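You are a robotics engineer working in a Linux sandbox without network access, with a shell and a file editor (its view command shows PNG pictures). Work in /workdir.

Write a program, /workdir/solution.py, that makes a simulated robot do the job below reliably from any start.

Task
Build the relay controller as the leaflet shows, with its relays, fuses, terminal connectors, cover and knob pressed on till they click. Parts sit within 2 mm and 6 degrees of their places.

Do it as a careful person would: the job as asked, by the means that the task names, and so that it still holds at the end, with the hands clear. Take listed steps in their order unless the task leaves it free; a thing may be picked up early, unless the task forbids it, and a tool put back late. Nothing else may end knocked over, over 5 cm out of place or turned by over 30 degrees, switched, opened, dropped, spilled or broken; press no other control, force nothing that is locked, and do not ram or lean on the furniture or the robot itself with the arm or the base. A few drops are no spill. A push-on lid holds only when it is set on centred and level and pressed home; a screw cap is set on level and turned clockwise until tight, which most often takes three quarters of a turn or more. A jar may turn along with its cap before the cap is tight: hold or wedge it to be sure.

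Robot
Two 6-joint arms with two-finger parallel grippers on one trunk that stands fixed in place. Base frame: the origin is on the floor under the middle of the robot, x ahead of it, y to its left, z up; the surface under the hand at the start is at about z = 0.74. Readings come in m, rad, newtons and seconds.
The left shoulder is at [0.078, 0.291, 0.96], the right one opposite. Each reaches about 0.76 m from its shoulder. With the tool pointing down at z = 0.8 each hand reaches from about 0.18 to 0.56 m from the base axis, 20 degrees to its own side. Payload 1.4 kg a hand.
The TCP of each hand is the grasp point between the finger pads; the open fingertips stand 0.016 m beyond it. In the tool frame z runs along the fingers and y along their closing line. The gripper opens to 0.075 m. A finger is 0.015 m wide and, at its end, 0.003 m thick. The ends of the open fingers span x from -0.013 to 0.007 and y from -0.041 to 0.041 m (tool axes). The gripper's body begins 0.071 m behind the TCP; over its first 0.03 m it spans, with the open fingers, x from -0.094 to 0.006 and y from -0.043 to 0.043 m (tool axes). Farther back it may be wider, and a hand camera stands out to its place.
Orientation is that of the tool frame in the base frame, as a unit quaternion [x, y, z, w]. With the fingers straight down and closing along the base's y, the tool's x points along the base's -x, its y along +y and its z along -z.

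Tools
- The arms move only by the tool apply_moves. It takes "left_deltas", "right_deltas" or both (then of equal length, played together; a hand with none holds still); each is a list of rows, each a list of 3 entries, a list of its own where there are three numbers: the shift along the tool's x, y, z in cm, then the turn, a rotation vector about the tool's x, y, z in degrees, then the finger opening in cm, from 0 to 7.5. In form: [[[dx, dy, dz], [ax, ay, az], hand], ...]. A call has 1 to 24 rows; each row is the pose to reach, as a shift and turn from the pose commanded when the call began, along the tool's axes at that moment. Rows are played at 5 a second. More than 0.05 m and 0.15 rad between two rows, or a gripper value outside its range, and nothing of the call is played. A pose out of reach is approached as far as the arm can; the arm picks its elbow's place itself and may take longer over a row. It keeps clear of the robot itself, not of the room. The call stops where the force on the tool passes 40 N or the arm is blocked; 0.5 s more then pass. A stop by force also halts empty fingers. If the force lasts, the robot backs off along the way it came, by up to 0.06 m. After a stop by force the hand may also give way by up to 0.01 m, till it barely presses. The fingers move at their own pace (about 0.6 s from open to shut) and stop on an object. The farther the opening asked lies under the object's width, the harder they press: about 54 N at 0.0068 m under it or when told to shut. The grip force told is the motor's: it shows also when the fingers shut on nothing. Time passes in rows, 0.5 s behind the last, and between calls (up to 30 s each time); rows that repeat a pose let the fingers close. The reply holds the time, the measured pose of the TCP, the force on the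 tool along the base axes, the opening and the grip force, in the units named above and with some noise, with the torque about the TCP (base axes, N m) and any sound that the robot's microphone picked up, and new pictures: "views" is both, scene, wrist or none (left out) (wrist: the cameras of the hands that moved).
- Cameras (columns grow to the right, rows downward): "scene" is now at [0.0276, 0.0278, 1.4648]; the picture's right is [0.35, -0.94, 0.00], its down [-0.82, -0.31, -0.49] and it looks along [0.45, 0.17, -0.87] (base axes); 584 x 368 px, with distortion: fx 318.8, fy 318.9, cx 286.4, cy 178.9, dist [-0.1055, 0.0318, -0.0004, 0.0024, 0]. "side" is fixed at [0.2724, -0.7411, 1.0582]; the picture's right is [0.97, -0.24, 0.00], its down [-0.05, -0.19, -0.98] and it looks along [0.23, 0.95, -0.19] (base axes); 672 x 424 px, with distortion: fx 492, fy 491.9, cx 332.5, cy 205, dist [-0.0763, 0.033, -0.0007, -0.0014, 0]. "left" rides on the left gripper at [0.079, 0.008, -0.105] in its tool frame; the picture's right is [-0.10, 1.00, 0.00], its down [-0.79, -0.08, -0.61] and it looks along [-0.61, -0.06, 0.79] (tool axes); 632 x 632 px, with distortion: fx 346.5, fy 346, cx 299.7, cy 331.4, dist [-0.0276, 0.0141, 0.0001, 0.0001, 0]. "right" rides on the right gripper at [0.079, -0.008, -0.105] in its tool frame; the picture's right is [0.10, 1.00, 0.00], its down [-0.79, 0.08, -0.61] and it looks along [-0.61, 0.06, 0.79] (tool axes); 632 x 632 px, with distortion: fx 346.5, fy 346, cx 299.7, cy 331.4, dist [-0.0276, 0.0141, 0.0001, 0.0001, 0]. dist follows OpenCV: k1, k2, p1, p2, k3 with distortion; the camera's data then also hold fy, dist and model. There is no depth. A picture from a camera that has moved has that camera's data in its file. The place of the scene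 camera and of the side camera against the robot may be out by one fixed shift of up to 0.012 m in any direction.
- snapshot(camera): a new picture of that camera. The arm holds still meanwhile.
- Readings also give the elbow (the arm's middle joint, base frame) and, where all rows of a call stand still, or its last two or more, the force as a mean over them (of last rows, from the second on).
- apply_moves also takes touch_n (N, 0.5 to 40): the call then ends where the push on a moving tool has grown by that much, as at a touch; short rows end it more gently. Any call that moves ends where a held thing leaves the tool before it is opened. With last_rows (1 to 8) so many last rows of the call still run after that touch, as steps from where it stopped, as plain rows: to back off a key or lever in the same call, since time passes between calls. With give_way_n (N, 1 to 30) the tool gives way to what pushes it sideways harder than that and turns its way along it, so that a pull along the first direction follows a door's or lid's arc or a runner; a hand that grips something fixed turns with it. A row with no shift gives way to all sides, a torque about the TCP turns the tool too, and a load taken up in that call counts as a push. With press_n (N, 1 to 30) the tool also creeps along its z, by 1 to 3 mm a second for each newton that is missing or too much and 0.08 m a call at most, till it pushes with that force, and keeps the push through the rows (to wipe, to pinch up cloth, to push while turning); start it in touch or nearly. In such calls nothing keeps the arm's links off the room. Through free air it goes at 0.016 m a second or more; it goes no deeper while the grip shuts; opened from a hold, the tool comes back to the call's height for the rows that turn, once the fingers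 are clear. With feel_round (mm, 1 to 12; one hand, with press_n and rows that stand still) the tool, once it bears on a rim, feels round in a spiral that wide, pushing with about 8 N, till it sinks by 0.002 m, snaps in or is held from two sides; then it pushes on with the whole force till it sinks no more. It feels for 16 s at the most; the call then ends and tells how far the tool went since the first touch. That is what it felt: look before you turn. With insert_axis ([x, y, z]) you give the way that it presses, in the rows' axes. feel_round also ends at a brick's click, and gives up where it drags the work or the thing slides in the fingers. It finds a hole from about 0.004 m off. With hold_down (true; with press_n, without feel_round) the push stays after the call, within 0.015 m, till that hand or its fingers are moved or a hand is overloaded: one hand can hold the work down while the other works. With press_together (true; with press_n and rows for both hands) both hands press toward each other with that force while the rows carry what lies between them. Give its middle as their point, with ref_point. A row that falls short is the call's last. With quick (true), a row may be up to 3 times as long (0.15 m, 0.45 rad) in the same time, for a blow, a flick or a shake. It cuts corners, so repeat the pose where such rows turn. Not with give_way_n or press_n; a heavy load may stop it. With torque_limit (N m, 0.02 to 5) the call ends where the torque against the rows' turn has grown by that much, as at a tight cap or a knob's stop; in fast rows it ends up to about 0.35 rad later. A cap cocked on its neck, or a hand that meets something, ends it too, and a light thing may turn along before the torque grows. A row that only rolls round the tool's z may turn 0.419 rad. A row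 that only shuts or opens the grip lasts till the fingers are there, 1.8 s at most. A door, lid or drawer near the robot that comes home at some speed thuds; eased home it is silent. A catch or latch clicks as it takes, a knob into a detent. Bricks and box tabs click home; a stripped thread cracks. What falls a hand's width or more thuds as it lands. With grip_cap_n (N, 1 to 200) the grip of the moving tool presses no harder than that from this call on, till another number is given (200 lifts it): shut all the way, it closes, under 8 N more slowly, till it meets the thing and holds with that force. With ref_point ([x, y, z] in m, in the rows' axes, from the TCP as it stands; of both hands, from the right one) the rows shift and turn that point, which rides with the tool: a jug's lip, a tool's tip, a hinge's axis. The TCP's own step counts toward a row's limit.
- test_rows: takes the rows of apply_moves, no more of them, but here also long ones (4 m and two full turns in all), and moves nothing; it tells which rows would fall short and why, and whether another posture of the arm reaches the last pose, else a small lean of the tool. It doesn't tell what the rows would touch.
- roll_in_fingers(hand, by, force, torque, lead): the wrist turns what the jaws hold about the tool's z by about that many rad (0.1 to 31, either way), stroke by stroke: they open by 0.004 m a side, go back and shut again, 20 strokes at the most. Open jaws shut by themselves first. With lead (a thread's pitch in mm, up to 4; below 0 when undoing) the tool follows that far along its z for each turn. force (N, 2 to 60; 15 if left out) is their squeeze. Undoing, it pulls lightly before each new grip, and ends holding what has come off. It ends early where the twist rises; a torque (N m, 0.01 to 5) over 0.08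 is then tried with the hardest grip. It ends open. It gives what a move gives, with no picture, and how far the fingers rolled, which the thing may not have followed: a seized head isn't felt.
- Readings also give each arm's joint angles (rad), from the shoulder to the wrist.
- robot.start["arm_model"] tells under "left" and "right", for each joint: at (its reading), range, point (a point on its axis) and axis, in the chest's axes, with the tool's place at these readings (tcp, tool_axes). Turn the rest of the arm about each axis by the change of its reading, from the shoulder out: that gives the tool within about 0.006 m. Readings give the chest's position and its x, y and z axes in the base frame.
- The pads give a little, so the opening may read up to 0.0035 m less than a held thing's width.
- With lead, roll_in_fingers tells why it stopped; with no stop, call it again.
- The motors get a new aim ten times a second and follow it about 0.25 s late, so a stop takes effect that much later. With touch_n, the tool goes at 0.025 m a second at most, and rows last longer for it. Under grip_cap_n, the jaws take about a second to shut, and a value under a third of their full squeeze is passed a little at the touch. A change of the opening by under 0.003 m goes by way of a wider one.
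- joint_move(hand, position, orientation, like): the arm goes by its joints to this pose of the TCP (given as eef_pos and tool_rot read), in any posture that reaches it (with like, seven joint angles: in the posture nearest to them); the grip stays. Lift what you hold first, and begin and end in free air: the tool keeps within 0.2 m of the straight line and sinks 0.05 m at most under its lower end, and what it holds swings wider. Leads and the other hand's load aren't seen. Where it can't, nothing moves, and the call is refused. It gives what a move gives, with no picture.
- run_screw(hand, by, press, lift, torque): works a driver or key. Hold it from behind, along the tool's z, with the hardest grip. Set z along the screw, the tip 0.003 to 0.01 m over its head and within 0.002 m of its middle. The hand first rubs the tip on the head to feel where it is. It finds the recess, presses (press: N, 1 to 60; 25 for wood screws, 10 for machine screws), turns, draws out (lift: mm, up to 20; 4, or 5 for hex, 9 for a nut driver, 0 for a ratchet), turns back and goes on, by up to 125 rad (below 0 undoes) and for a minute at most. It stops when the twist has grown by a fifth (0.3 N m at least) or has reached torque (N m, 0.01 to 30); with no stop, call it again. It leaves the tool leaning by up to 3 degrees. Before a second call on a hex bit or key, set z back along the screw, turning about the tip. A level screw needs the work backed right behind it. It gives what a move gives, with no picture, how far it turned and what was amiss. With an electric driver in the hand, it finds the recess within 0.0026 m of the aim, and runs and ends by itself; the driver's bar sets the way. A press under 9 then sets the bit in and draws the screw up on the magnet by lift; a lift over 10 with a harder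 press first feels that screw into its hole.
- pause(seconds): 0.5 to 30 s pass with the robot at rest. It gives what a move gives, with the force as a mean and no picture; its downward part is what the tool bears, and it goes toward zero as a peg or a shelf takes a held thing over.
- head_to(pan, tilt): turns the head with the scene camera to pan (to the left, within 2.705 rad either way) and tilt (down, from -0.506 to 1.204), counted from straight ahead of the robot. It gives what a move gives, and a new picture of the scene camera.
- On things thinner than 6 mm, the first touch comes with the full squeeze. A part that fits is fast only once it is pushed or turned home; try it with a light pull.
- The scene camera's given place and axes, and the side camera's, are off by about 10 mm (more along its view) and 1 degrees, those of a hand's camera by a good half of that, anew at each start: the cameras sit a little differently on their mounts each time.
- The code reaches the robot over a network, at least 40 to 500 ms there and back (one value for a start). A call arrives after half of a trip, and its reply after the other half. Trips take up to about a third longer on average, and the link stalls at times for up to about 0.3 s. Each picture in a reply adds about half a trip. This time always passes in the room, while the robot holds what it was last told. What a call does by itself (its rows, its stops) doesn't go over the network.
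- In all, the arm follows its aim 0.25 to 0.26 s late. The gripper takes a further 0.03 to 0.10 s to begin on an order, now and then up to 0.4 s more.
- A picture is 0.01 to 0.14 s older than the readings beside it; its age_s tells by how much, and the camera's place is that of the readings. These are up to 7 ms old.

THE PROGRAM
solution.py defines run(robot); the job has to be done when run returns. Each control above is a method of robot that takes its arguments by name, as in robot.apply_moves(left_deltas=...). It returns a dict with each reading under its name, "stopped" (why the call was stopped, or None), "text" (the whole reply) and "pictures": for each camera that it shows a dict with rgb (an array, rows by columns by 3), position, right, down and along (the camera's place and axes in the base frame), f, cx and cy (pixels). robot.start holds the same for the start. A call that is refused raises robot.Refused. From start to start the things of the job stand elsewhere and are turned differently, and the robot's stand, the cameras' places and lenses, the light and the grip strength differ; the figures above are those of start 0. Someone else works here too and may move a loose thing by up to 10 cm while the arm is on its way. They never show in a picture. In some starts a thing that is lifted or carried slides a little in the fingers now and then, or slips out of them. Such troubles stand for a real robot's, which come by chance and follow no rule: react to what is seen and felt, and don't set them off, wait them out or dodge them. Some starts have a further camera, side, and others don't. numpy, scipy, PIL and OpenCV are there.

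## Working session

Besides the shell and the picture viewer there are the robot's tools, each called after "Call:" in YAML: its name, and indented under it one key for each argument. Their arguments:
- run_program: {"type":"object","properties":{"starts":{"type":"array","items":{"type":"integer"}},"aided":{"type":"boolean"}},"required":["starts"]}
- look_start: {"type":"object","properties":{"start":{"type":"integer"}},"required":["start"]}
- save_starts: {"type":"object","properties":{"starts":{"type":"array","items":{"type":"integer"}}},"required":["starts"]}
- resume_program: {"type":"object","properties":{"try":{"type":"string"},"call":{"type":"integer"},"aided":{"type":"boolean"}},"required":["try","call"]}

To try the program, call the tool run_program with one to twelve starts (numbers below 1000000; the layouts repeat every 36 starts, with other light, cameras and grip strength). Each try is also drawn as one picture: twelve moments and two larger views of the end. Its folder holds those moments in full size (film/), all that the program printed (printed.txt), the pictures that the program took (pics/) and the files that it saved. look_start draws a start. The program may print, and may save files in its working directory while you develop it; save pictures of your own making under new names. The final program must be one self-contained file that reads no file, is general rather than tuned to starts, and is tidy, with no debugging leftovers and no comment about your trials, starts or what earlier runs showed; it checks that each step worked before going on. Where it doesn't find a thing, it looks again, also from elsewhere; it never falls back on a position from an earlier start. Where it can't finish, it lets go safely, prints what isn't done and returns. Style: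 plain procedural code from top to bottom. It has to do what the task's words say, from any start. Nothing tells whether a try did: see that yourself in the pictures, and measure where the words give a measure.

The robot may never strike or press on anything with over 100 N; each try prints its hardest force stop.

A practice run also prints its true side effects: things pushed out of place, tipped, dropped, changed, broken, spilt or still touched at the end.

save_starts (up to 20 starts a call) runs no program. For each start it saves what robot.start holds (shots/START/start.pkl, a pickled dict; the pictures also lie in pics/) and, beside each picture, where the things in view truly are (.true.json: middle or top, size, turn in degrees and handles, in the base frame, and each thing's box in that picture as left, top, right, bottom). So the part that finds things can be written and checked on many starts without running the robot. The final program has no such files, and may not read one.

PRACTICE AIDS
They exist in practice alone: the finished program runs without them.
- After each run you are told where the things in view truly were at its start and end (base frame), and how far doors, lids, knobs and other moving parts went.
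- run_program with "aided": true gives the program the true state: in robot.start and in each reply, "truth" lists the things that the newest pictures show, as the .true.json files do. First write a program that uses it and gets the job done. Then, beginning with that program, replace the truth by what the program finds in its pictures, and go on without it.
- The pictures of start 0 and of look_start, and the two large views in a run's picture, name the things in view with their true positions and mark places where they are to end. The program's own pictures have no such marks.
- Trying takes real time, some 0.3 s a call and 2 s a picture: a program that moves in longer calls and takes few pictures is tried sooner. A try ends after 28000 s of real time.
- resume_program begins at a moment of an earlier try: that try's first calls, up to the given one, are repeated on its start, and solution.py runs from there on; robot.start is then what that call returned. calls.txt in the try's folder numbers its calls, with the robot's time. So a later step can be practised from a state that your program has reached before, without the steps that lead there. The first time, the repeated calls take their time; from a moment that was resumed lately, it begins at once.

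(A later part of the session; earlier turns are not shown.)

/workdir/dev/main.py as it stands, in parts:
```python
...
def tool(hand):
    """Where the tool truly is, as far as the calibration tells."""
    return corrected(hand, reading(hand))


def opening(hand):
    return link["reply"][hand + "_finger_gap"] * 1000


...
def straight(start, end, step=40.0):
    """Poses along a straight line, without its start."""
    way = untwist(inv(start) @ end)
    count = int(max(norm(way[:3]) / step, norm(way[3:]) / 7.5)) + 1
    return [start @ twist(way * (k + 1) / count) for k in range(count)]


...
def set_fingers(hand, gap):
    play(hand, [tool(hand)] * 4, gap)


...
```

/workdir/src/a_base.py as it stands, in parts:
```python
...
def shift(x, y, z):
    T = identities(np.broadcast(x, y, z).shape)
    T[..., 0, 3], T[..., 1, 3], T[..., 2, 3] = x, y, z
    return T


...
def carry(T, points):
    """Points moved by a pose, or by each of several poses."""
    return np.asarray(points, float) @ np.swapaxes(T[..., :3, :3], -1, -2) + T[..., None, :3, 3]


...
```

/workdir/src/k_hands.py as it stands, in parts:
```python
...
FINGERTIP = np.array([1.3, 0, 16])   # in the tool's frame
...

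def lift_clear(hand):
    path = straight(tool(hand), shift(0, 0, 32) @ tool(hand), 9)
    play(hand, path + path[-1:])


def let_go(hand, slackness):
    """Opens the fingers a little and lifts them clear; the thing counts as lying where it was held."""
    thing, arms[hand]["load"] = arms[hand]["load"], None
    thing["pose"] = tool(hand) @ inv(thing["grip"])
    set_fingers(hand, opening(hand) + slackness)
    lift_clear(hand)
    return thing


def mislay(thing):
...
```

```bash
cd /workdir && cat src/a_base.py src/b_shapes.py src/d_motion.py
```

```text
"""Builds the relay controller: board, relays, fuses, connectors, cover and knob.

Lengths are in mm, angles in degrees, and a pose is a 4 x 4 matrix in the base frame.
"""
from functools import cache

import cv2
import numpy as np
from numpy.linalg import inv, norm
from scipy.linalg import eigh
from scipy.optimize import least_squares
from scipy.spatial import ConvexHull
from scipy.spatial.transform import Rotation

X, Y, Z = 0, 1, 2
UP = np.array([0.0, 0.0, 1.0])
TABLE_Z = 740.0

link = {}     # the robot and its latest reply
arms = {}     # for each hand: its calibration, its finger opening and what it holds
things = []   # what is known to be on the table


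# ---------------------------------------------------------------- geometry

def identities(shape):
    return np.tile(np.eye(4), tuple(shape) + (1, 1))


def shift(x, y, z):
    T = identities(np.broadcast(x, y, z).shape)
    T[..., 0, 3], T[..., 1, 3], T[..., 2, 3] = x, y, z
    return T


def turn(axis, degrees):
    a = np.radians(degrees)
    i, j = (axis + 1) % 3, (axis + 2) % 3
    T = identities(np.shape(a))
    T[..., i, i] = T[..., j, j] = np.cos(a)
    T[..., j, i], T[..., i, j] = np.sin(a), -np.sin(a)
    return T


def frame(R, position):
    T = np.tile(np.eye(4), (*np.shape(R)[:-2], 1, 1))
    T[..., :3, :3], T[..., :3, 3] = R, position
    return T


def twist(v):
    """The pose for a shift and a rotation vector."""
    return frame(Rotation.from_rotvec(v[..., 3:], degrees=True).as_matrix(), v[..., :3])


def untwist(T):
    return np.r_[T[:3, 3], Rotation.from_matrix(T[:3, :3]).as_rotvec(degrees=True)]


def carry(T, points):
    """Points moved by a pose, or by each of several poses."""
    return np.asarray(points, float) @ np.swapaxes(T[..., :3, :3], -1, -2) + T[..., None, :3, 3]


def unit(v):
    return v / (norm(v, axis=-1, keepdims=True) + 1e-12)


def lattice(*axes):
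    return np.stack(np.meshgrid(*axes, indexing="ij"), -1).reshape(-1, len(axes))


def spread(half, step):
    n = int(np.ceil(half / step))
    return np.arange(-n, n + 1) * float(step)


def heading(v):
    return np.degrees(np.arctan2(v[..., 1], v[..., 0]))


def slant(a, b):
    """The angle between two directions."""
    return np.degrees(np.arccos(np.clip((unit(a) * unit(b)).sum(-1), -1, 1)))


# ---------------------------------------------------------------- the arms' joints

SIDE = {"left": 1, "right": -1}
DOWN = np.diag([-1.0, 1.0, -1.0, 1.0])
UPPER_ARM, FOREARM, FOREARM_BEND = 264.0, np.hypot(245, 60), np.degrees(np.arctan2(60, 245))
LOWEST = np.array([-148.0, -88, 31, -82, 6, -117])
HIGHEST = np.array([68.0, 118, 175, 84, 174, 117])
STIFFNESS = np.array([80.0, 80, 80, 10, 10, 10])   # N m per rad


def shoulder(hand):
    return np.array([60.0, 300.0 * SIDE[hand], 960.0])


def forward(hand, q):
    """The tool's pose for joint angles."""
    s, q = SIDE[hand], np.moveaxis(q, -1, 0)
    return (shift(*shoulder(hand)) @ turn(Z, -s * q[0]) @ shift(20, 0, 0) @ turn(Y, q[1])
            @ shift(0, 0, UPPER_ARM) @ turn(Y, q[2]) @ shift(-60, 0, 245) @ turn(Y, q[3] - 180)
            @ shift(0, 0, -74) @ turn(X, s * (q[4] - 90)) @ turn(Z, s * q[5])
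            @ shift(-44, 0, -166.5) @ DOWN)


def inverse(hand, T):
    """The joint angles for a tool's pose; beyond reach the elbow comes out straight."""
    s = SIDE[hand]
    wrist = (T @ np.array([-44, 0, -166.5, 1]))[..., :3] - shoulder(hand)
    swing = heading(wrist)
    local = turn(Z, -swing) @ T
    pitch = np.arctan2(local[..., 0, 2], -local[..., 2, 2])
    lean = np.degrees(np.arcsin(np.clip(local[..., 1, 2], -1, 1)))
    out = np.hypot(wrist[..., 0], wrist[..., 1]) - 20 - 74 * np.sin(pitch)
    rise = wrist[..., 2] + 74 * np.cos(pitch)
    bend = np.arccos(np.clip((out ** 2 + rise ** 2 - UPPER_ARM ** 2 - FOREARM ** 2)
                             / (2 * UPPER_ARM * FOREARM), -1, 1))
    upper = np.degrees(np.arctan2(out, rise)
                       - np.arctan2(FOREARM * np.sin(bend), UPPER_ARM + FOREARM * np.cos(bend)))
    elbow, pitch = np.degrees(bend) + FOREARM_BEND, np.degrees(pitch)
    roll = heading((turn(X, -lean) @ turn(Y, pitch) @ local @ DOWN)[..., :2, 0])
    return np.stack([-s * swing, upper, elbow, 180 - pitch - upper - elbow, 90 + s * lean, s * roll], -1)


def pointing(yaw, pitch=0.0, lean=0.0):
    """The tool turned down, its camera facing along yaw and its fingers pitched that way."""
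    return turn(Z, yaw) @ turn(Y, -np.asarray(pitch)) @ turn(X, lean) @ DOWN


def leeway(hand, T):
    """How many degrees the joints have to spare at a pose; less where the hand nears the trunk or the upper arm."""
    q = inverse(hand, T) - arms[hand]["offset"]
    balls = carry(forward(hand, q), [(-32, 0, -23), (-44, 0, -120), (53, 0, -211), (88, 0, -115)])
    from_trunk = (norm(np.maximum(np.abs(balls) - (130, 380, 950), 0), axis=-1) - (93, 111, 27, 52)).min(-1)
    elbow = q[..., 2]
    limits = [(elbow - LOWEST[2]) / 2, 71 + 0.2 * elbow - q[..., 3], 148 + q[..., 1] - elbow, from_trunk / 2]
    return np.min([np.minimum(q - LOWEST, HIGHEST - q).min(-1), *limits], axis=0)

# ---------------------------------------------------------------- shapes
# A shape is a union of convex solids, each given by its corners and its colour.

TABLE = np.array([150.0, 125.0, 102.0])
PCB, SOCKET, SLOT = (44, 96, 79), (40, 44, 47), (8, 10, 14)
SHELL, WHITE, NAVY, STEEL = (201, 200, 195), (208, 210, 212), (52, 74, 103), (150, 152, 152)
BLUE, GREEN, ORANGE, GREY = (50, 98, 178), (76, 153, 98), (215, 123, 50), (158, 162, 168)
YELLOW, RED, BLACK, FINGER = (222, 196, 36), (204, 52, 38), (34, 35, 37), (60, 60, 60)


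def block(xs, ys, zs, colour, edged=True):
    return lattice(xs, ys, zs).astype(float), colour, edged


def slab(x, y, half_x, half_y, zs, colour, edged=True):
    return block((x - half_x, x + half_x), (y - half_y, y + half_y), zs, colour, edged)


def patch(x, y, half_x, half_y, z, colour):
    return slab(x, y, half_x, half_y, (z, z + 0.05), colour)


def drum(x, radii, zs, colour, sides=20):
    angles = np.arange(sides) * 2 * np.pi / sides
    return np.array([(x + r * np.cos(a), r * np.sin(a), z) for r, z in zip(radii, zs) for a in angles]), colour, True


def well(x, y, half_x, half_y, wall, height, colour):
    return [solid for s in (-1, 1) for solid in (
        slab(x + s * (half_x - wall / 2), y, wall / 2, half_y, (0, height), colour),
        slab(x, y + s * (half_y - wall / 2), half_x - wall, wall / 2, (0, height), colour))]


def wall(axis, inner, bevel, outer, span, zs):
    """A wall of the housing that faces along an axis, with a lead-in at its inner top edge."""
    low, knee, top = zs
    section = [(inner, low), (inner, knee), (bevel, top), (outer, top), (outer, low)]
    return np.array([(a, b, z) if axis == X else (b, a, z) for a, z in section for b in span], float), SHELL, True


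def shape_of(solids, pitch=1.0):
    """Faces for casting rays, and points along the edges for fitting."""
    faces, points, directions = [], [], []
    for corners, _, edged in solids:
        planes = ConvexHull(corners).equations
        on = np.abs(corners @ planes[:, :3].T + planes[:, 3]) < 1e-6
        distinct = np.unique(on, axis=1, return_index=True)[1]
        on = on[:, distinct].astype(int)
        faces.append(planes[distinct])
        for a, b in zip(*np.nonzero(np.triu(on @ on.T >= 2, 1) * edged)):
            edge = corners[b] - corners[a]
            count = int(norm(edge) / pitch + 0.4)
            points += [corners[a] + edge * (k + 0.5) / count for k in range(count)]
            directions += [unit(edge)] * count
    corners = np.vstack([solid[0] for solid in solids])
    return dict(solids=solids, faces=faces, points=np.array(points), directions=np.array(directions),
                corners=corners, low=corners.min(0), high=corners.max(0))


def board_solids():
    solids = [slab(0, 0, 80, 50, (-1.6, 0), PCB), patch(-74, -35, 4.1, 4.1, 0, YELLOW),
              slab(-12, 37.2, 7, 7, (0, 0.6), SOCKET), slab(63, 0, 7.9, 7.9, (0, 10.7), STEEL),
              drum(63, (2.9, 2.9), (10.7, 53.5), BLACK, 12)]
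    for x in (-66, -45, -24, -3):
        solids += well(x, 0, 9.8, 17.2, 1.3, 10.7, SOCKET) + [slab(x, 0, 8.5, 15.9, (0, 6.9), SOCKET, False)]
        solids += [patch(x, y, half, 0.8, 6.9, SLOT) for y, half in ((-10, 2.9), (-3, 2.9), (10, 4.9))]
    for x, colour in ((20, YELLOW), (37, RED)):
        solids += well(x, 0, 7.3, 17.2, 1.3, 12.6, SOCKET) + [slab(x, 0, 6, 15.9, (0, 8.9), SOCKET, False)]
        solids += [patch(x, y, 0.8, 4.45, 8.9, SLOT) for y in (-8, 8)] + [patch(x, -20.9, 4.7, 2.6, 0, colour)]
    for x, y, half, colour in ((-46, -41, 12.75, GREEN), (0, -41, 12.75, GREEN), (46, -41, 12.75, GREEN),
                               (-46, 41, 7.75, ORANGE), (30, 41, 17.8, GREY)):
        solids += well(x, y, half, 6.65, 2.4, 7.7, colour)
    return solids


def housing_solids():
    solids = [slab(0, 0, 80, 50, (0, 4), (165, 165, 162), False), patch(-85.8, -41, 2.85, 9.7, 16, YELLOW)]
    for s in (-1, 1):
        solids += [wall(X, s * 80.1, s * 82, s * 90, (-54, 54), (0, 14.1, 16)),
                   wall(Y, s * 50.1, s * 52, s * 54, (-80.1, 80.1), (0, 14.1, 16)),
                   wall(X, s * 85.1, s * 87.1, s * 90, (-27.2, 27.2), (16, 20, 22))]
        solids += [wall(Y, t * 27.2, t * 29.2, t * 31.3, (s * 81, s * 90), (16, 20, 22)) for t in (-1, 1)]
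        solids += [slab(0, s * y, 80, 1.5, (4, 8.9), SHELL) for y in (15, 44)]
    return solids


def cover_solids():
    return [slab(0, 0, 85, 27, (0, 36.5), WHITE), patch(-26.4, 0, 53.4, 20.55, 36.5, NAVY),
            drum(63, (4.55, 4.55), (36.5, 36.55), BLACK, 12), patch(0, 0, 82.4, 24.4, -0.05, STEEL)]


def relay_solids():
    pins = [slab(0, y, half, 0.6, (0, 6), STEEL) for y, half in ((-10, 2.3), (-3, 2.3), (10, 4.4))]
    return [slab(0, 0, 6.88, 14.4, (6, 31.8), BLUE), patch(0, -9.55, 4, 2.55, 32, RED)] + pins


def fuse_solids(colour):
    return [slab(0, 0, 4.35, 14.4, (8, 29), colour)] + [slab(0, y, 0.4, 4.1, (0, 8), STEEL) for y in (-8, 8)]


def connector_solids(poles, colour):
    half = 1.4 + 2.52 * poles
    holes = [block((x - 1.5, x + 1.5), (-6.95, -6.9), (12.5, 18.5), BLACK)
             for x in 5.1 * (np.arange(poles) - (poles - 1) / 2)]
    return [slab(0, 0, half, 6.9, (7, 24), colour), slab(0, 0, half - 1.35, 4, (0, 7), colour),
            patch(0, -4.7, half - 1, 1.5, 24.2, WHITE)] + holes


# Sections through a finger: its z, the x of its front and back, its thickness, the relief of its back.
FINGER_SECTIONS = np.array([(16, 4.57, -2, 3.3, 1), (13.8, 5.97, -4.76, 2.78, 0), (1.1, 5.84, -16.66, 5.07, 0),
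                            (-15.7, 5.84, -31.76, 8.34, 1), (-42, 6, -60, 24, 2)])


def finger_solids(gap):
    solids = []
    for s in (-1, 1):
        rings = [[(front, s * (gap / 2 + relief), z), (front, s * (gap / 2 + thick), z),
                  (back, s * (gap / 2 + relief), z)]
                 for z, front, back, thick, relief in FINGER_SECTIONS]
        solids += [(np.array(rings[i] + rings[i + 1]), FINGER, i < 3) for i in range(4)]
    return solids


PALM = block((-94, 12), (-62, 62), (-103, -58), FINGER, False)
SHAPES = {
    "housing": shape_of(housing_solids(), 2.5),
    "board": shape_of(board_solids(), 2.0),
    "cover": shape_of(cover_solids(), 2.0),
    "tray": shape_of([slab(0, 0, 105, 90, (0, 13), WHITE)], 2.5),
    "relay": shape_of(relay_solids()),
    "yellow fuse": shape_of(fuse_solids(YELLOW)),
    "red fuse": shape_of(fuse_solids(RED)),
    "green connector": shape_of(connector_solids(4, GREEN)),
    "orange connector": shape_of(connector_solids(2, ORANGE)),
    "grey connector": shape_of(connector_solids(6, GREY)),
    "knob": shape_of([drum(0, (11.2, 9.8), (0, 16), BLACK)]),
}

RESTS = np.array([np.eye(4), turn(Y, 90), turn(Y, -90), turn(X, 90), turn(X, -90), turn(X, 180)])


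def rest_of(pose):
    """The one of the plain attitudes that a pose is nearest to."""
    return RESTS[(RESTS[:, 2, :3] @ pose[2, :3]).argmax()]

# ---------------------------------------------------------------- moving

def reading(hand):
    reply = link["reply"]
    return frame(Rotation.from_quat(reply[hand + "_tool_rot"]).as_matrix(), np.array(reply[hand + "_eef_pos"]) * 1000)


def corrected(hand, read):
    return forward(hand, inverse(hand, read) + arms[hand]["offset"])


def tool(hand):
    """Where the tool truly is, as far as the calibration tells."""
    return corrected(hand, reading(hand))


def opening(hand):
    return link["reply"][hand + "_finger_gap"] * 1000


def support(hand):
    """The upward force on a hand."""
    return link["reply"][hand + "_force"][2]


def strain(hand, pose, push, point):
    """How far the soft joints must be told to go beyond a pose to push with a force at a point of the tool."""
    places = carry(forward(hand, inverse(hand, pose) + np.vstack([np.zeros(6), np.eye(6) / 100])), [point])[:, 0]
    return (places[1:] - places[0]) @ push * np.degrees(1) ** 2 / 10 / STIFFNESS


def listen(reply):
    link["clicks"] += any(word in str(reply.get("heard")) for word in ("snap", "click"))
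    return reply


def in_short_steps(hand, angles):
    """Joint angles from those last asked, with more between any two that are too far apart for one row."""
    angles = np.vstack([arms[hand]["asked"], angles])
    poses = forward(hand, angles)
    counts = [int(max(norm(step[:3]) / 45, norm(step[3:]) / 7.9)) + 1
              for step in map(untwist, inv(poses[:-1]) @ poses[1:])]
    return np.concatenate([np.linspace(a, b, count + 1)[1:] for a, b, count in zip(angles, angles[1:], counts)])


def drive(hand, angles, gap=None):
    """Takes the joints through these angles from those last asked; true if all rows ran."""
    arm, angles = arms[hand], in_short_steps(hand, angles)
    arm["gap"] = arm["gap"] if gap is None else float(np.clip(gap, 0, 75))
    for first in range(0, len(angles), 24):
        batch = angles[first:first + 24]
        steps = map(untwist, inv(forward(hand, arm["asked"] - arm["offset"])) @ forward(hand, batch - arm["offset"]))
        rows = [[(step[:3] / 10).tolist(), step[3:].tolist(), arm["gap"] / 10] for step in steps]
        link["reply"] = listen(link["robot"].apply_moves(**{hand + "_deltas": rows}))
        arm["asked"] = batch[-1]
        if link["reply"]["stopped"] or any("out of reach" in key for key in link["reply"]):
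            arm["asked"] = inverse(hand, tool(hand))
            return False
    return True


def play(hand, path, gap=None):
    """Plays tool poses through free air, taking up what the joints have fallen short so far."""
    arms[hand]["asked"] = inverse(hand, tool(hand))
    return drive(hand, inverse(hand, np.array(path)), gap)


def straight(start, end, step=40.0):
    """Poses along a straight line, without its start."""
    way = untwist(inv(start) @ end)
    count = int(max(norm(way[:3]) / step, norm(way[3:]) / 7.5)) + 1
    return [start @ twist(way * (k + 1) / count) for k in range(count)]


def sweep(hand, start, end):
    """Poses along an even motion of the joints that never dips, without its start."""
    first, last = inverse(hand, start), inverse(hand, end)
    for count in range(1, 200):
        share = np.linspace(0, 1, count + 1)
        path = forward(hand, first + share[:, None] * (last - first))
        path[:, 2, 3] = np.maximum(path[:, 2, 3], start[2, 3] + share * (end[2, 3] - start[2, 3]))
        steps = inv(path[:-1]) @ path[1:]
        if norm(steps[:, :3, 3], axis=1).max() < 44 and np.trace(steps, axis1=1, axis2=2).min() > 2 + 2 * np.cos(0.135):
            return list(path[1:])


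def move(hand, goal):
    return play(hand, straight(tool(hand), goal) + [goal])


def settle(hand, goal, tolerance):
    """Moves to a pose, and again for what the soft joints fell short."""
    for _ in range(5):
        miss = untwist(inv(tool(hand)) @ goal)
        if norm(miss[:3]) < tolerance and norm(miss[3:]) < max(0.7, tolerance / 2):
            break
        move(hand, goal)


def glide(hand, goal, heights):
    """Comes down on a pose by stages, each joint from one side, so that friction and play do not spoil the aim."""
    reach = norm((goal[:3, 3] - shoulder(hand))[:2])
    slope = 0.03 * np.array([1, 0, 0, 0, reach / 190, 1.6])   # degrees per mm of height
    for height in [h for h in heights if h <= 25 or leeway(hand, shift(0, 0, h) @ goal) > 0]:
        here = inverse(hand, tool(hand))
        there = inverse(hand, shift(0, 0, height) @ goal) + min(height, 30) * slope
        count = int(min(norm(forward(hand, there)[:3, 3] - tool(hand)[:3, 3]) / 2, 7)) + 2
        if not play(hand, forward(hand, np.r_[np.linspace(here, there, count + 1)[1:], [there]])) or support(hand) > 9:
            return False
    return True


def bear(hand, pose, push, point, rows=5):
    """Goes evenly to a pose at which a point of the tool pushes with a force."""
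    aim = inverse(hand, pose) + strain(hand, pose, push, point)
    return drive(hand, np.r_[np.linspace(arms[hand]["asked"], aim, rows + 1)[1:], [aim] * 2])


def land(hand, step):
    """Lowers the tool from free air by six steps at most; true if it has come to bear on something."""
    start, free = tool(hand), min(support(hand), 3)
    arms[hand]["asked"] = inverse(hand, start)
    for depth in step * np.arange(1, 7):
        if not bear(hand, shift(0, 0, -depth) @ start, 0 * UP, 0 * UP, 2) or support(hand) > free + 1.6:
            return True
    return False


def unloaded(hand, attitude, point):
    """The pose, turned like another, at which a point of the tool stays where it is but does not push."""
    here = carry(tool(hand), [point])[0] + 0.1 * support(hand) * UP
    return shift(*(here - carry(attitude, [point])[0])) @ attitude


def relax(hand, point):
    """Takes the push off a hand that has pressed."""
    bear(hand, unloaded(hand, tool(hand), point), -0.5 * UP, point)


def set_fingers(hand, gap):
    play(hand, [tool(hand)] * 4, gap)


def look(hand):
    """A picture from a hand's camera once it has come to rest, with the fingers as they stand in it."""
    arm = arms[hand]
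    for _ in range(4):
        picture = listen(link["robot"].snapshot(camera=hand))["pictures"][hand]
        read = camera_pose(picture) @ inv(arm["stated eye"])
        if norm((read - reading(hand))[:3, 3]) < 2.5:
            break
        link["reply"] = listen(link["robot"].pause(seconds=1))
    view = view_of(picture, corrected(hand, read) @ arm["eye"])
    view.update(hand=hand, stated=inverse(hand, read), tool=corrected(hand, read))
    view["screens"] = [(shape_of(finger_solids(opening(hand)) + [PALM]), view["tool"])]
    return view


def overview(pan, tilt):
    """A picture from the head's camera."""
    link["reply"] = link["robot"].head_to(pan=pan, tilt=tilt)
    picture = link["reply"]["pictures"]["scene"]
    return dict(view_of(picture, camera_pose(picture) @ link["head"]), hand=None,
                stated=camera_pose(picture), screens=[])


def find_fingers(hand):
    """Calibrates the place of a hand's camera by its open fingers."""
    view = look(hand)
    shape, pose = shape_of(finger_solids(opening(hand))), view["tool"]
    trials = pose @ shift(*lattice(spread(18, 1.5), spread(14, 1.5), spread(22, 4)).T)
    firmness = np.diag(1 / np.array([6, 6, 8, 0.5, 0.5, 0.5]) ** 2)
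    best = max((fit(view, shape, trial, firmness, expected=pose) for trial in by_edges(view, shape, pose, trials)),
               key=lambda result: result["share"])
    if best["share"] > 0.55:
        arms[hand]["eye"] = arms[hand]["finger eye"] = inv(best["pose"]) @ view["pose"]
        arms[hand]["finger weight"] = best["weight"]


def begin(robot):
    link.update(robot=robot, reply=robot.start, head=np.eye(4), clicks=0, fallen=[])
    things.clear()
    for hand in SIDE:
        eye = inv(reading(hand)) @ camera_pose(robot.start["pictures"][hand])
        arms[hand] = {"offset": np.zeros(6), "stated eye": eye, "eye": eye, "finger eye": eye,
                      "finger weight": np.zeros((6, 6)), "gap": 75.0, "load": None, "parked": False}
```

```bash
cd /workdir && python - <<'EOF'
import re
p='src/k_hands.py'
s=open(p).read()
s=s.replace('''def lift_clear(hand):
    path = straight(tool(hand), shift(0, 0, 32) @ tool(hand), 9)
''','''def lift_clear(hand, height=0):
    path = straight(tool(hand), shift(0, 0, max(32, height)) @ tool(hand), 9)
''')
s=s.replace('''    set_fingers(hand, opening(hand) + slackness)
    lift_clear(hand)
    return thing
''','''    set_fingers(hand, opening(hand) + slackness)
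    top = carry(thing["pose"], thing["shape"]["solids"][0][0])[:, 2].max()
    lift_clear(hand, top + 12 - carry(tool(hand), [FINGERTIP])[0, 2])
    return thing
''')
open(p,'w').write(s)
EOF
./build.sh && cat src/e_calib.py src/f_parts.py src/g_room.py src/i_unit.py
```

```text
# ---------------------------------------------------------------- finding large things

def lying_flat(kind, x, y, yaw, rest=RESTS[0]):
    return shift(x, y, TABLE_Z - carry(rest, SHAPES[kind]["corners"])[:, 2].min()) @ turn(Z, yaw) @ rest


def levelled(kind, pose):
    rest = rest_of(pose)
    return lying_flat(kind, *pose[:2, 3], heading((pose @ inv(rest))[:2, 0]), rest)


def best_fit(view, shape, trials, loose, apart=10, keep=3):
    """A large thing's best fit from among trial poses."""
    firmness, results = slack(trials[0], UP, 30, 15, *((15, 3) if loose else (4, 1))), []
    blurs, reaches = ((7, 3.5), (6, 4, 2.5, 2)) if view["hand"] else ((3, 1.5), (3, 2, 2))
    for trial in by_colours(view, shape, trials, apart, keep):
        rough = blend(view, shape, trial, firmness, view["screens"], blurs)
        results.append(fit(view, shape, rough, firmness, view["screens"], reaches))
        if results[-1]["share"] > 0.7:
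            break
    return max(results, key=lambda result: result["share"])


def sight(view, thing, reach, loose=False):
    """Finds a large thing within reach of where it was."""
    x, y, yaw = lattice(spread(reach, 7), spread(reach, 7), spread(min(reach / 3, 42), 7)).T
    return best_fit(view, thing["shape"], thing["pose"] @ shift(x, y, 0) @ turn(Z, yaw), loose)


def home_in(view, shape, pose):
    """Fits a large thing whose pose may be out by some mm and degrees in all six ways."""
    offsets = np.r_[np.zeros((1, 6)), np.random.default_rng(0).normal(size=(1500, 6)) * (6, 6, 7, 6, 4, 3)]
    centre = shift(*(shape["low"] + shape["high"]) / 2)
    for scale in (1, 1, 0.6, 0.4, 0.25):
        pose = by_edges(view, shape, pose, pose @ centre @ twist(scale * offsets) @ inv(centre), view["screens"], 1)[0]
    return fit(view, shape, pose, slack(pose, UP, 30, 15, 15, 8), view["screens"], (5, 3, 2.5, 2))


def sight_anyhow(view, kind, spots, rests):
    """Finds a large thing at one of some spots, however it is turned, in one of some attitudes or tilted from it."""
    results, yaws = [], np.arange(0, 180 if kind in ("tray", "housing") else 360, 12)
    shape, breadth = known(kind)[0]["shape"] if known(kind) else SHAPES[kind], (15, 5) if view["hand"] else (25, 12)
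    for rest in rests:
        trials = lying_flat(kind, spots[:, :1], spots[:, 1:2], yaws, rest).reshape(-1, 4, 4)
        results.append(best_fit(view, shape, trials, True, *breadth))
        if view["hand"] and results[-1]["share"] <= 0.7:
            starts = [results[-1]["pose"], *by_colours(view, shape, trials, 15, 2)]
            results += [home_in(view, shape, start) for start in starts]
        if any(result["share"] > 0.7 for result in results):
            break
    return max(results, key=lambda result: result["share"])


def yellow_end(view, pose):
    """Above zero where the housing's yellow mark shows as a pose has it, below zero where it shows at the other end."""
    marks = carry(pose @ turn(Z, np.array([0, 180])), lattice([-87, -85], np.arange(-48, -33, 2), [16]))
    pixels = project(view, marks)
    yellow = (sample(view["tint"], pixels)[..., 1] > 0.45).mean(1) - 0.4
    return (yellow * within(view, pixels).all(1)) @ (1, -1)


# ---------------------------------------------------------------- calibrating the arms and cameras

def solve_calibration(sightings):
    """Joint offsets, camera mounts and landmark places that agree best with all sightings."""
    marks = list({id(s["thing"]): s["thing"] for s in sightings}.values())
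    which = [[mark is s["thing"] for mark in marks].index(True) for s in sightings]
    noise = np.diag(np.array([1, 1, 1, 0.25, 0.25, 0.25]) ** 2)
    scales = [np.linalg.cholesky(inv(inv(s["weight"] + 1e-4 * np.eye(6)) + noise * (1 if s["hand"] else 16))).T
              for s in sightings]
    fingers = {hand: np.linalg.cholesky(arms[hand]["finger weight"] + 1e-6 * np.eye(6)).T for hand in SIDE}

    def unpack(v):
        offsets = {hand: v[12 * i:12 * i + 6] for i, hand in enumerate(SIDE)}
        eyes = {hand: arms[hand]["stated eye"] @ twist(v[12 * i + 6:12 * i + 12]) for i, hand in enumerate(SIDE)}
        places = [lying_flat(mark["kind"], *place) for mark, place in zip(marks, v[30:].reshape(-1, 3))]
        return offsets, eyes, twist(v[24:30]), places

    def misfits(v):
        offsets, eyes, head, places = unpack(v)
        errors = []
        for s, index, scale in zip(sightings, which, scales):
            camera = (forward(s["hand"], s["stated"] + offsets[s["hand"]]) @ eyes[s["hand"]] if s["hand"]
                      else s["stated"] @ head)
            error = scale @ untwist(inv(camera @ s["seen"]) @ places[index])
            errors.append(error / (1 + error @ error / 12) ** 0.4)
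        for i, hand in enumerate(SIDE):
            errors += [offsets[hand] / (1, 1.5, 1.5, 2, 2, 3), v[12 * i + 6:12 * i + 12] / (6, 6, 8, 0.4, 0.4, 0.4),
                       fingers[hand] @ untwist(arms[hand]["finger eye"] @ inv(eyes[hand]))]
        return np.concatenate(errors + [v[24:30] / (10, 10, 15, 1, 1, 1)])

    first = [np.r_[arms[hand]["offset"], untwist(inv(arms[hand]["stated eye"]) @ arms[hand]["eye"])] for hand in SIDE]
    first += [untwist(link["head"])] + [np.r_[mark["pose"][:2, 3], heading(mark["pose"][:2, 0])] for mark in marks]
    result = least_squares(misfits, np.concatenate(first), max_nfev=12, x_scale="jac")
    offsets, eyes, link["head"], places = unpack(result.x)
    for hand in SIDE:
        arms[hand].update(offset=offsets[hand], eye=eyes[hand])
    for mark, place in zip(marks, places):
        mark["pose"] = place


def sighting(view, thing, result):
    return dict(hand=view["hand"], stated=view["stated"], seen=inv(view["pose"]) @ result["pose"],
                weight=result["weight"], thing=thing)

# ---------------------------------------------------------------- finding small parts

PAINTS = {"relay": BLUE, "yellow fuse": YELLOW, "red fuse": RED, "green connector": GREEN,
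          "orange connector": ORANGE, "grey connector": GREY, "knob": BLACK}
NEUTRAL = 5   # from this index on, the paints have no hue


def shades(paint):
    """The tints that a paint takes on, from deep shadow to sheen."""
    paint = np.array(paint)
    return tint(np.array([0.6 * lit(paint, 0 * UP), 1.1 * lit(paint, 0 * UP), 0.8 * paint, 1.25 * paint - 20,
                          paint + 45]))


def sort_colours(tints):
    """For each tint the index of the part in PAINTS that it may belong to, or -1 for the table."""
    samples = [(index, shade) for index, paint in enumerate(PAINTS.values()) for shade in shades(paint)]
    samples += [(-1, tint(TABLE * gain)) for gain in (0.3, 0.45, 0.7, 1.1)]
    labels, centres = map(np.array, zip(*samples))
    return labels[((centres ** 2).sum(1) - 2 * tints @ centres.T).argmin(-1)]


def resting(shape, attitude, middle, floor):
    """The pose of a part in some attitude, with its main solid's middle over a point and its foot on a floor."""
    x, y, _ = middle - carry(attitude, [shape["solids"][0][0].mean(0)])[0]
    return shift(x, y, floor - carry(attitude, shape["corners"])[:, 2].min()) @ attitude


def middle_of(thing):
    return carry(thing["pose"], [thing["shape"]["solids"][0][0].mean(0)])[0]


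def outline(view, solids, pose, origin, size):
    """The picture of solids as a mask, within a window."""
    mask = np.zeros(tuple(size[::-1]), np.uint8)
    for corners, _, _ in solids:
        pixels = (project(view, carry(pose, corners)) - origin) * 8
        cv2.fillConvexPoly(mask, cv2.convexHull(pixels.astype(np.int32)), 1, shift=3)
    return mask


def agreement(view, shape, pose, others, pixels):
    """How well the colours at some pixels agree with a body, each of whose faces may be lit in its own way."""
    _, paint, normal, owner = render(view["pose"], [(shape, pose)] + list(others), rays(view, pixels))
    seen, wanted, main = sample(view["tint"], pixels), tint(lit(paint, normal)), (paint == shape["solids"][0][1]).all(1)
    merit = np.where(owner < 0, table_likeness(seen), likeness(seen, wanted, 0.3) * (1 - table_likeness(seen)))
    faces = np.where(owner == 0, np.round(normal @ pose[:3, :3]) @ (1, 3, 9), np.nan)
    for face in np.unique(faces[main & (owner == 0)]):
        on = faces == face
        lighting = np.clip(np.median((seen - wanted)[on & main], 0), -0.45, 0.45)
        close = likeness(seen[on], wanted[on] + np.where(main[on, None], 1, (0, 0, 1)) * lighting,
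                         np.where(main[on, None], (0.17, 0.17, 0.08), (0.4, 0.4, 0.15)))
        merit[on] = close * (1 - table_likeness(seen[on]))
    flag = (paint == RED).all(1) & (owner == 0)   # only its flag tells a standing relay from one on its head
    return merit.mean() - 0.1 * (flag.sum() > 5 and merit[flag].mean() < 0.2)


def ranked(view, shape, poses, tilt, others, pixels):
    """The fits of a part that start from some poses, the likeliest first."""
    results = [fit(view, shape, pose, slack(pose, UP, 8, 12, 2.5, tilt), others, (5, 3, 2)) for pose in poses]
    for result, pose in zip(results, poses):
        result["merit"] = (result["share"] + 0.15 * pose[2, 2]
                           + 12 * agreement(view, shape, result["pose"], others, pixels))
    return sorted(results, key=lambda result: -result["merit"])


def identify(view, kind, pixel, floor, others):
    """The ways in which a part may lie near a pixel, the likeliest first."""
    shape, own = SHAPES[kind], list(PAINTS).index(kind)
    painted = [solid for solid in shape["solids"] if solid[1] == PAINTS[kind]]
    spot = ground(view, pixel, floor + 12)
    half = int(26 * view["focal"][0] / norm(spot - view["pose"][:3, 3])) + 3
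    size, origin = np.array([2 * half + 1] * 2), np.round(pixel).astype(int) - half
    labels, neutral = view["labels"], 0.8 if own >= NEUTRAL else 0.15
    evidence = np.select([labels == own, labels == -1, labels >= NEUTRAL], [1, -1, neutral], -0.1)
    evidence = cv2.getRectSubPix(evidence.astype(np.float32), (3 * half + 1 | 1,) * 2, tuple(map(float, origin + half)))
    guesses = []
    for rest in RESTS:
        for quarter in range(0, 360, 360 if kind == "knob" and abs(rest[2, 2]) > 0.5 else 90):
            tried = []
            for yaw in range(quarter, quarter + 90, 15):
                pose = resting(shape, turn(Z, yaw) @ rest, spot, floor)
                template = outline(view, painted, pose, origin, size).astype(np.float32)
                scores = cv2.matchTemplate(evidence, template, cv2.TM_CCORR)
                moved = np.array(cv2.minMaxLoc(scores)[3]) - (len(scores) - 1) / 2
                tried.append((scores.max(), shift(*(ground(view, pixel + moved, floor + 12) - spot)) @ pose))
            guesses.append(max(tried, key=lambda guess: guess[0]))
    pixels, best = origin + lattice(*[np.arange(0, 2 * half, half / 22)] * 2), max(score for score, _ in guesses)
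    likely = [pose for score, pose in guesses if score >= 0.7 * best or pose[2, 2] > 0.5]
    results = ranked(view, shape, likely, 2, others, pixels)
    if results[0]["share"] < 0.5:   # it may lean on something
        leaning = [resting(shape, result["pose"] @ turn(axis, angle), middle_of(dict(result, shape=shape)), floor)
                   for result in results[:4] for axis in (X, Y, Z)
                   for angle in (-18, 18) if abs(result["pose"][2, axis]) < 0.5]
        likeliest = ranked(view, shape, leaning, 8, others, pixels)[0]
        if likeliest["share"] > 0.6:
            results.insert(0, likeliest)
    return results


# ---------------------------------------------------------------- room for the hand

MAP_SIZE, MAP_CENTRE = (1100, 1700), np.array([100, 800])
MARGINS, MARGIN_COSTS = np.array([0, 1, 3, 6, 10]), np.array([np.inf, 20, 6, 2, 0])
GRIPPER_BODY = [((-96, -80), (-46, 46), (-70, -51)), ((-96, 9), (-66, 66), (-103, -69)),
                ((-84, -4), (-40, 40), (-206, -103)), ((9, 76), (-16, 16), (-135, -108)),
                ((76, 101), (-26, 26), (-130, -101))]


def stamp(heights, points, value):
    corners = np.round((points[:, :2] + MAP_CENTRE)[:, ::-1] * 8).astype(np.int32)
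    cv2.fillConvexPoly(heights, cv2.convexHull(corners), value, shift=3)


def relief(*without):
    """How high things stand over the table, a pixel to the mm, grown by each of the margins."""
    heights = np.zeros(MAP_SIZE, np.uint8)
    solids = [carry(thing["pose"], solid[0]) for thing in things if not any(thing is other for other in without)
              for solid in thing["shape"]["solids"]]
    for corners in sorted(solids, key=lambda corners: corners[:, 2].max()):
        stamp(heights, corners, int(np.clip(corners[:, 2].max() - TABLE_Z + 0.5, 1, 245)))
    grown = [cv2.dilate(heights, cv2.getStructuringElement(cv2.MORPH_ELLIPSE, (2 * margin + 1,) * 2))
             for margin in MARGINS[1:]]
    return np.array([layer + (layer > 0) * np.uint8(margin // 2) for layer, margin in zip(grown, MARGINS[1:])])


def cells(points):
    spots = np.clip(points[..., :2] + np.float32(MAP_CENTRE + 0.5), 0, np.float32(MAP_SIZE) - 1).astype(np.int32)
    return spots[..., 0] * MAP_SIZE[1] + spots[..., 1]


def room(layers, poses, points):
    """For each pose, the index of the widest margin by which points that ride with it clear everything."""
    grades = []
    for batch in np.array_split(poses.astype(np.float32), 1 + len(poses) // 300):
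        spots = carry(batch, points)
        heights, places = spots[..., 2] - TABLE_Z, cells(spots)
        grades.append(sum((heights > layer.take(places)).all(1).astype(int) for layer in layers))
    return np.concatenate(grades)


@cache
def gripper_points(width):
    """Points on the outside of the gripper, holding something this wide and slightly opened."""
    points, levels = [], np.r_[16, 13.8, np.arange(11, -16, -3), np.arange(-20, -43, -5.5)]
    for side, slackness, z in lattice([-1, 1], [0, 4], levels):
        front, back, thick = (np.interp(-z, -FINGER_SECTIONS[:, 0], FINGER_SECTIONS[:, k]) for k in (1, 2, 3))
        inner = width / 2 + slackness
        section = np.linspace((front, inner + thick), (back, inner), 3 + int((front - back) / 14))
        points += [(x, side * y, z) for x, y in [(front, inner), *section]]
    for box in GRIPPER_BODY:
        filled = lattice(*[np.linspace(low, high, 2 + int((high - low) / 20)) for low, high in box])
        points += list(filled[((filled == filled.min(0)) | (filled == filled.max(0))).sum(1) > (box[2][0] < -200)])
    return np.array(points, np.float32)


def footprint(shape, rest, border):
    """Points just over the table, under a thing in some attitude and for a border around it, in the thing's frame."""
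    corners = carry(rest, shape["corners"])
    low, high = corners.min(0), corners.max(0)
    across = [np.linspace(a - border, b + border, 3 + int((b - a + 2 * border) / 13))
              for a, b in zip(low[:2], high[:2])]
    return carry(inv(rest), lattice(*across, [low[2] + 0.5]))


def on_table(points, border):
    return (points[..., :2] @ link["table"][:, :2].T + link["table"][:, 2] < -border).all((-1, -2))


# ---------------------------------------------------------------- the controller as the leaflet shows it

def seat_at(x, y, z, *yaws):
    """The poses that a part may take in the housing, from its place on the board."""
    return shift(x, y, PCB_TOP + z) @ turn(Z, np.array(yaws or [0]))


PCB_TOP = 10.6
STEPS = [
    [("board", seat_at(0, 0, 0))],
    [("relay", seat_at(x, 0, 1)) for x in (-66, -45, -24, -3)],
    [("yellow fuse", seat_at(20, 0, 1, 0, 180)), ("red fuse", seat_at(37, 0, 1, 0, 180))],
    [("green connector", seat_at(x, -41, 0.7)) for x in (-46, 0, 46)],
    [("grey connector", seat_at(30, 41, 0.7, 180)), ("orange connector", seat_at(-46, 41, 0.7, 180))],
    [("cover", seat_at(0, 0, 5.4))],
    [("knob", seat_at(63, 0, 43, 0, 15))],
]


def joined(shape, part, pose):
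    """A shape with a part's shape added to it."""
    added = [(carry(pose, corners), colour, edged) for corners, colour, edged in part["solids"]]
    return shape_of(shape["solids"] + added, 2.2)
```

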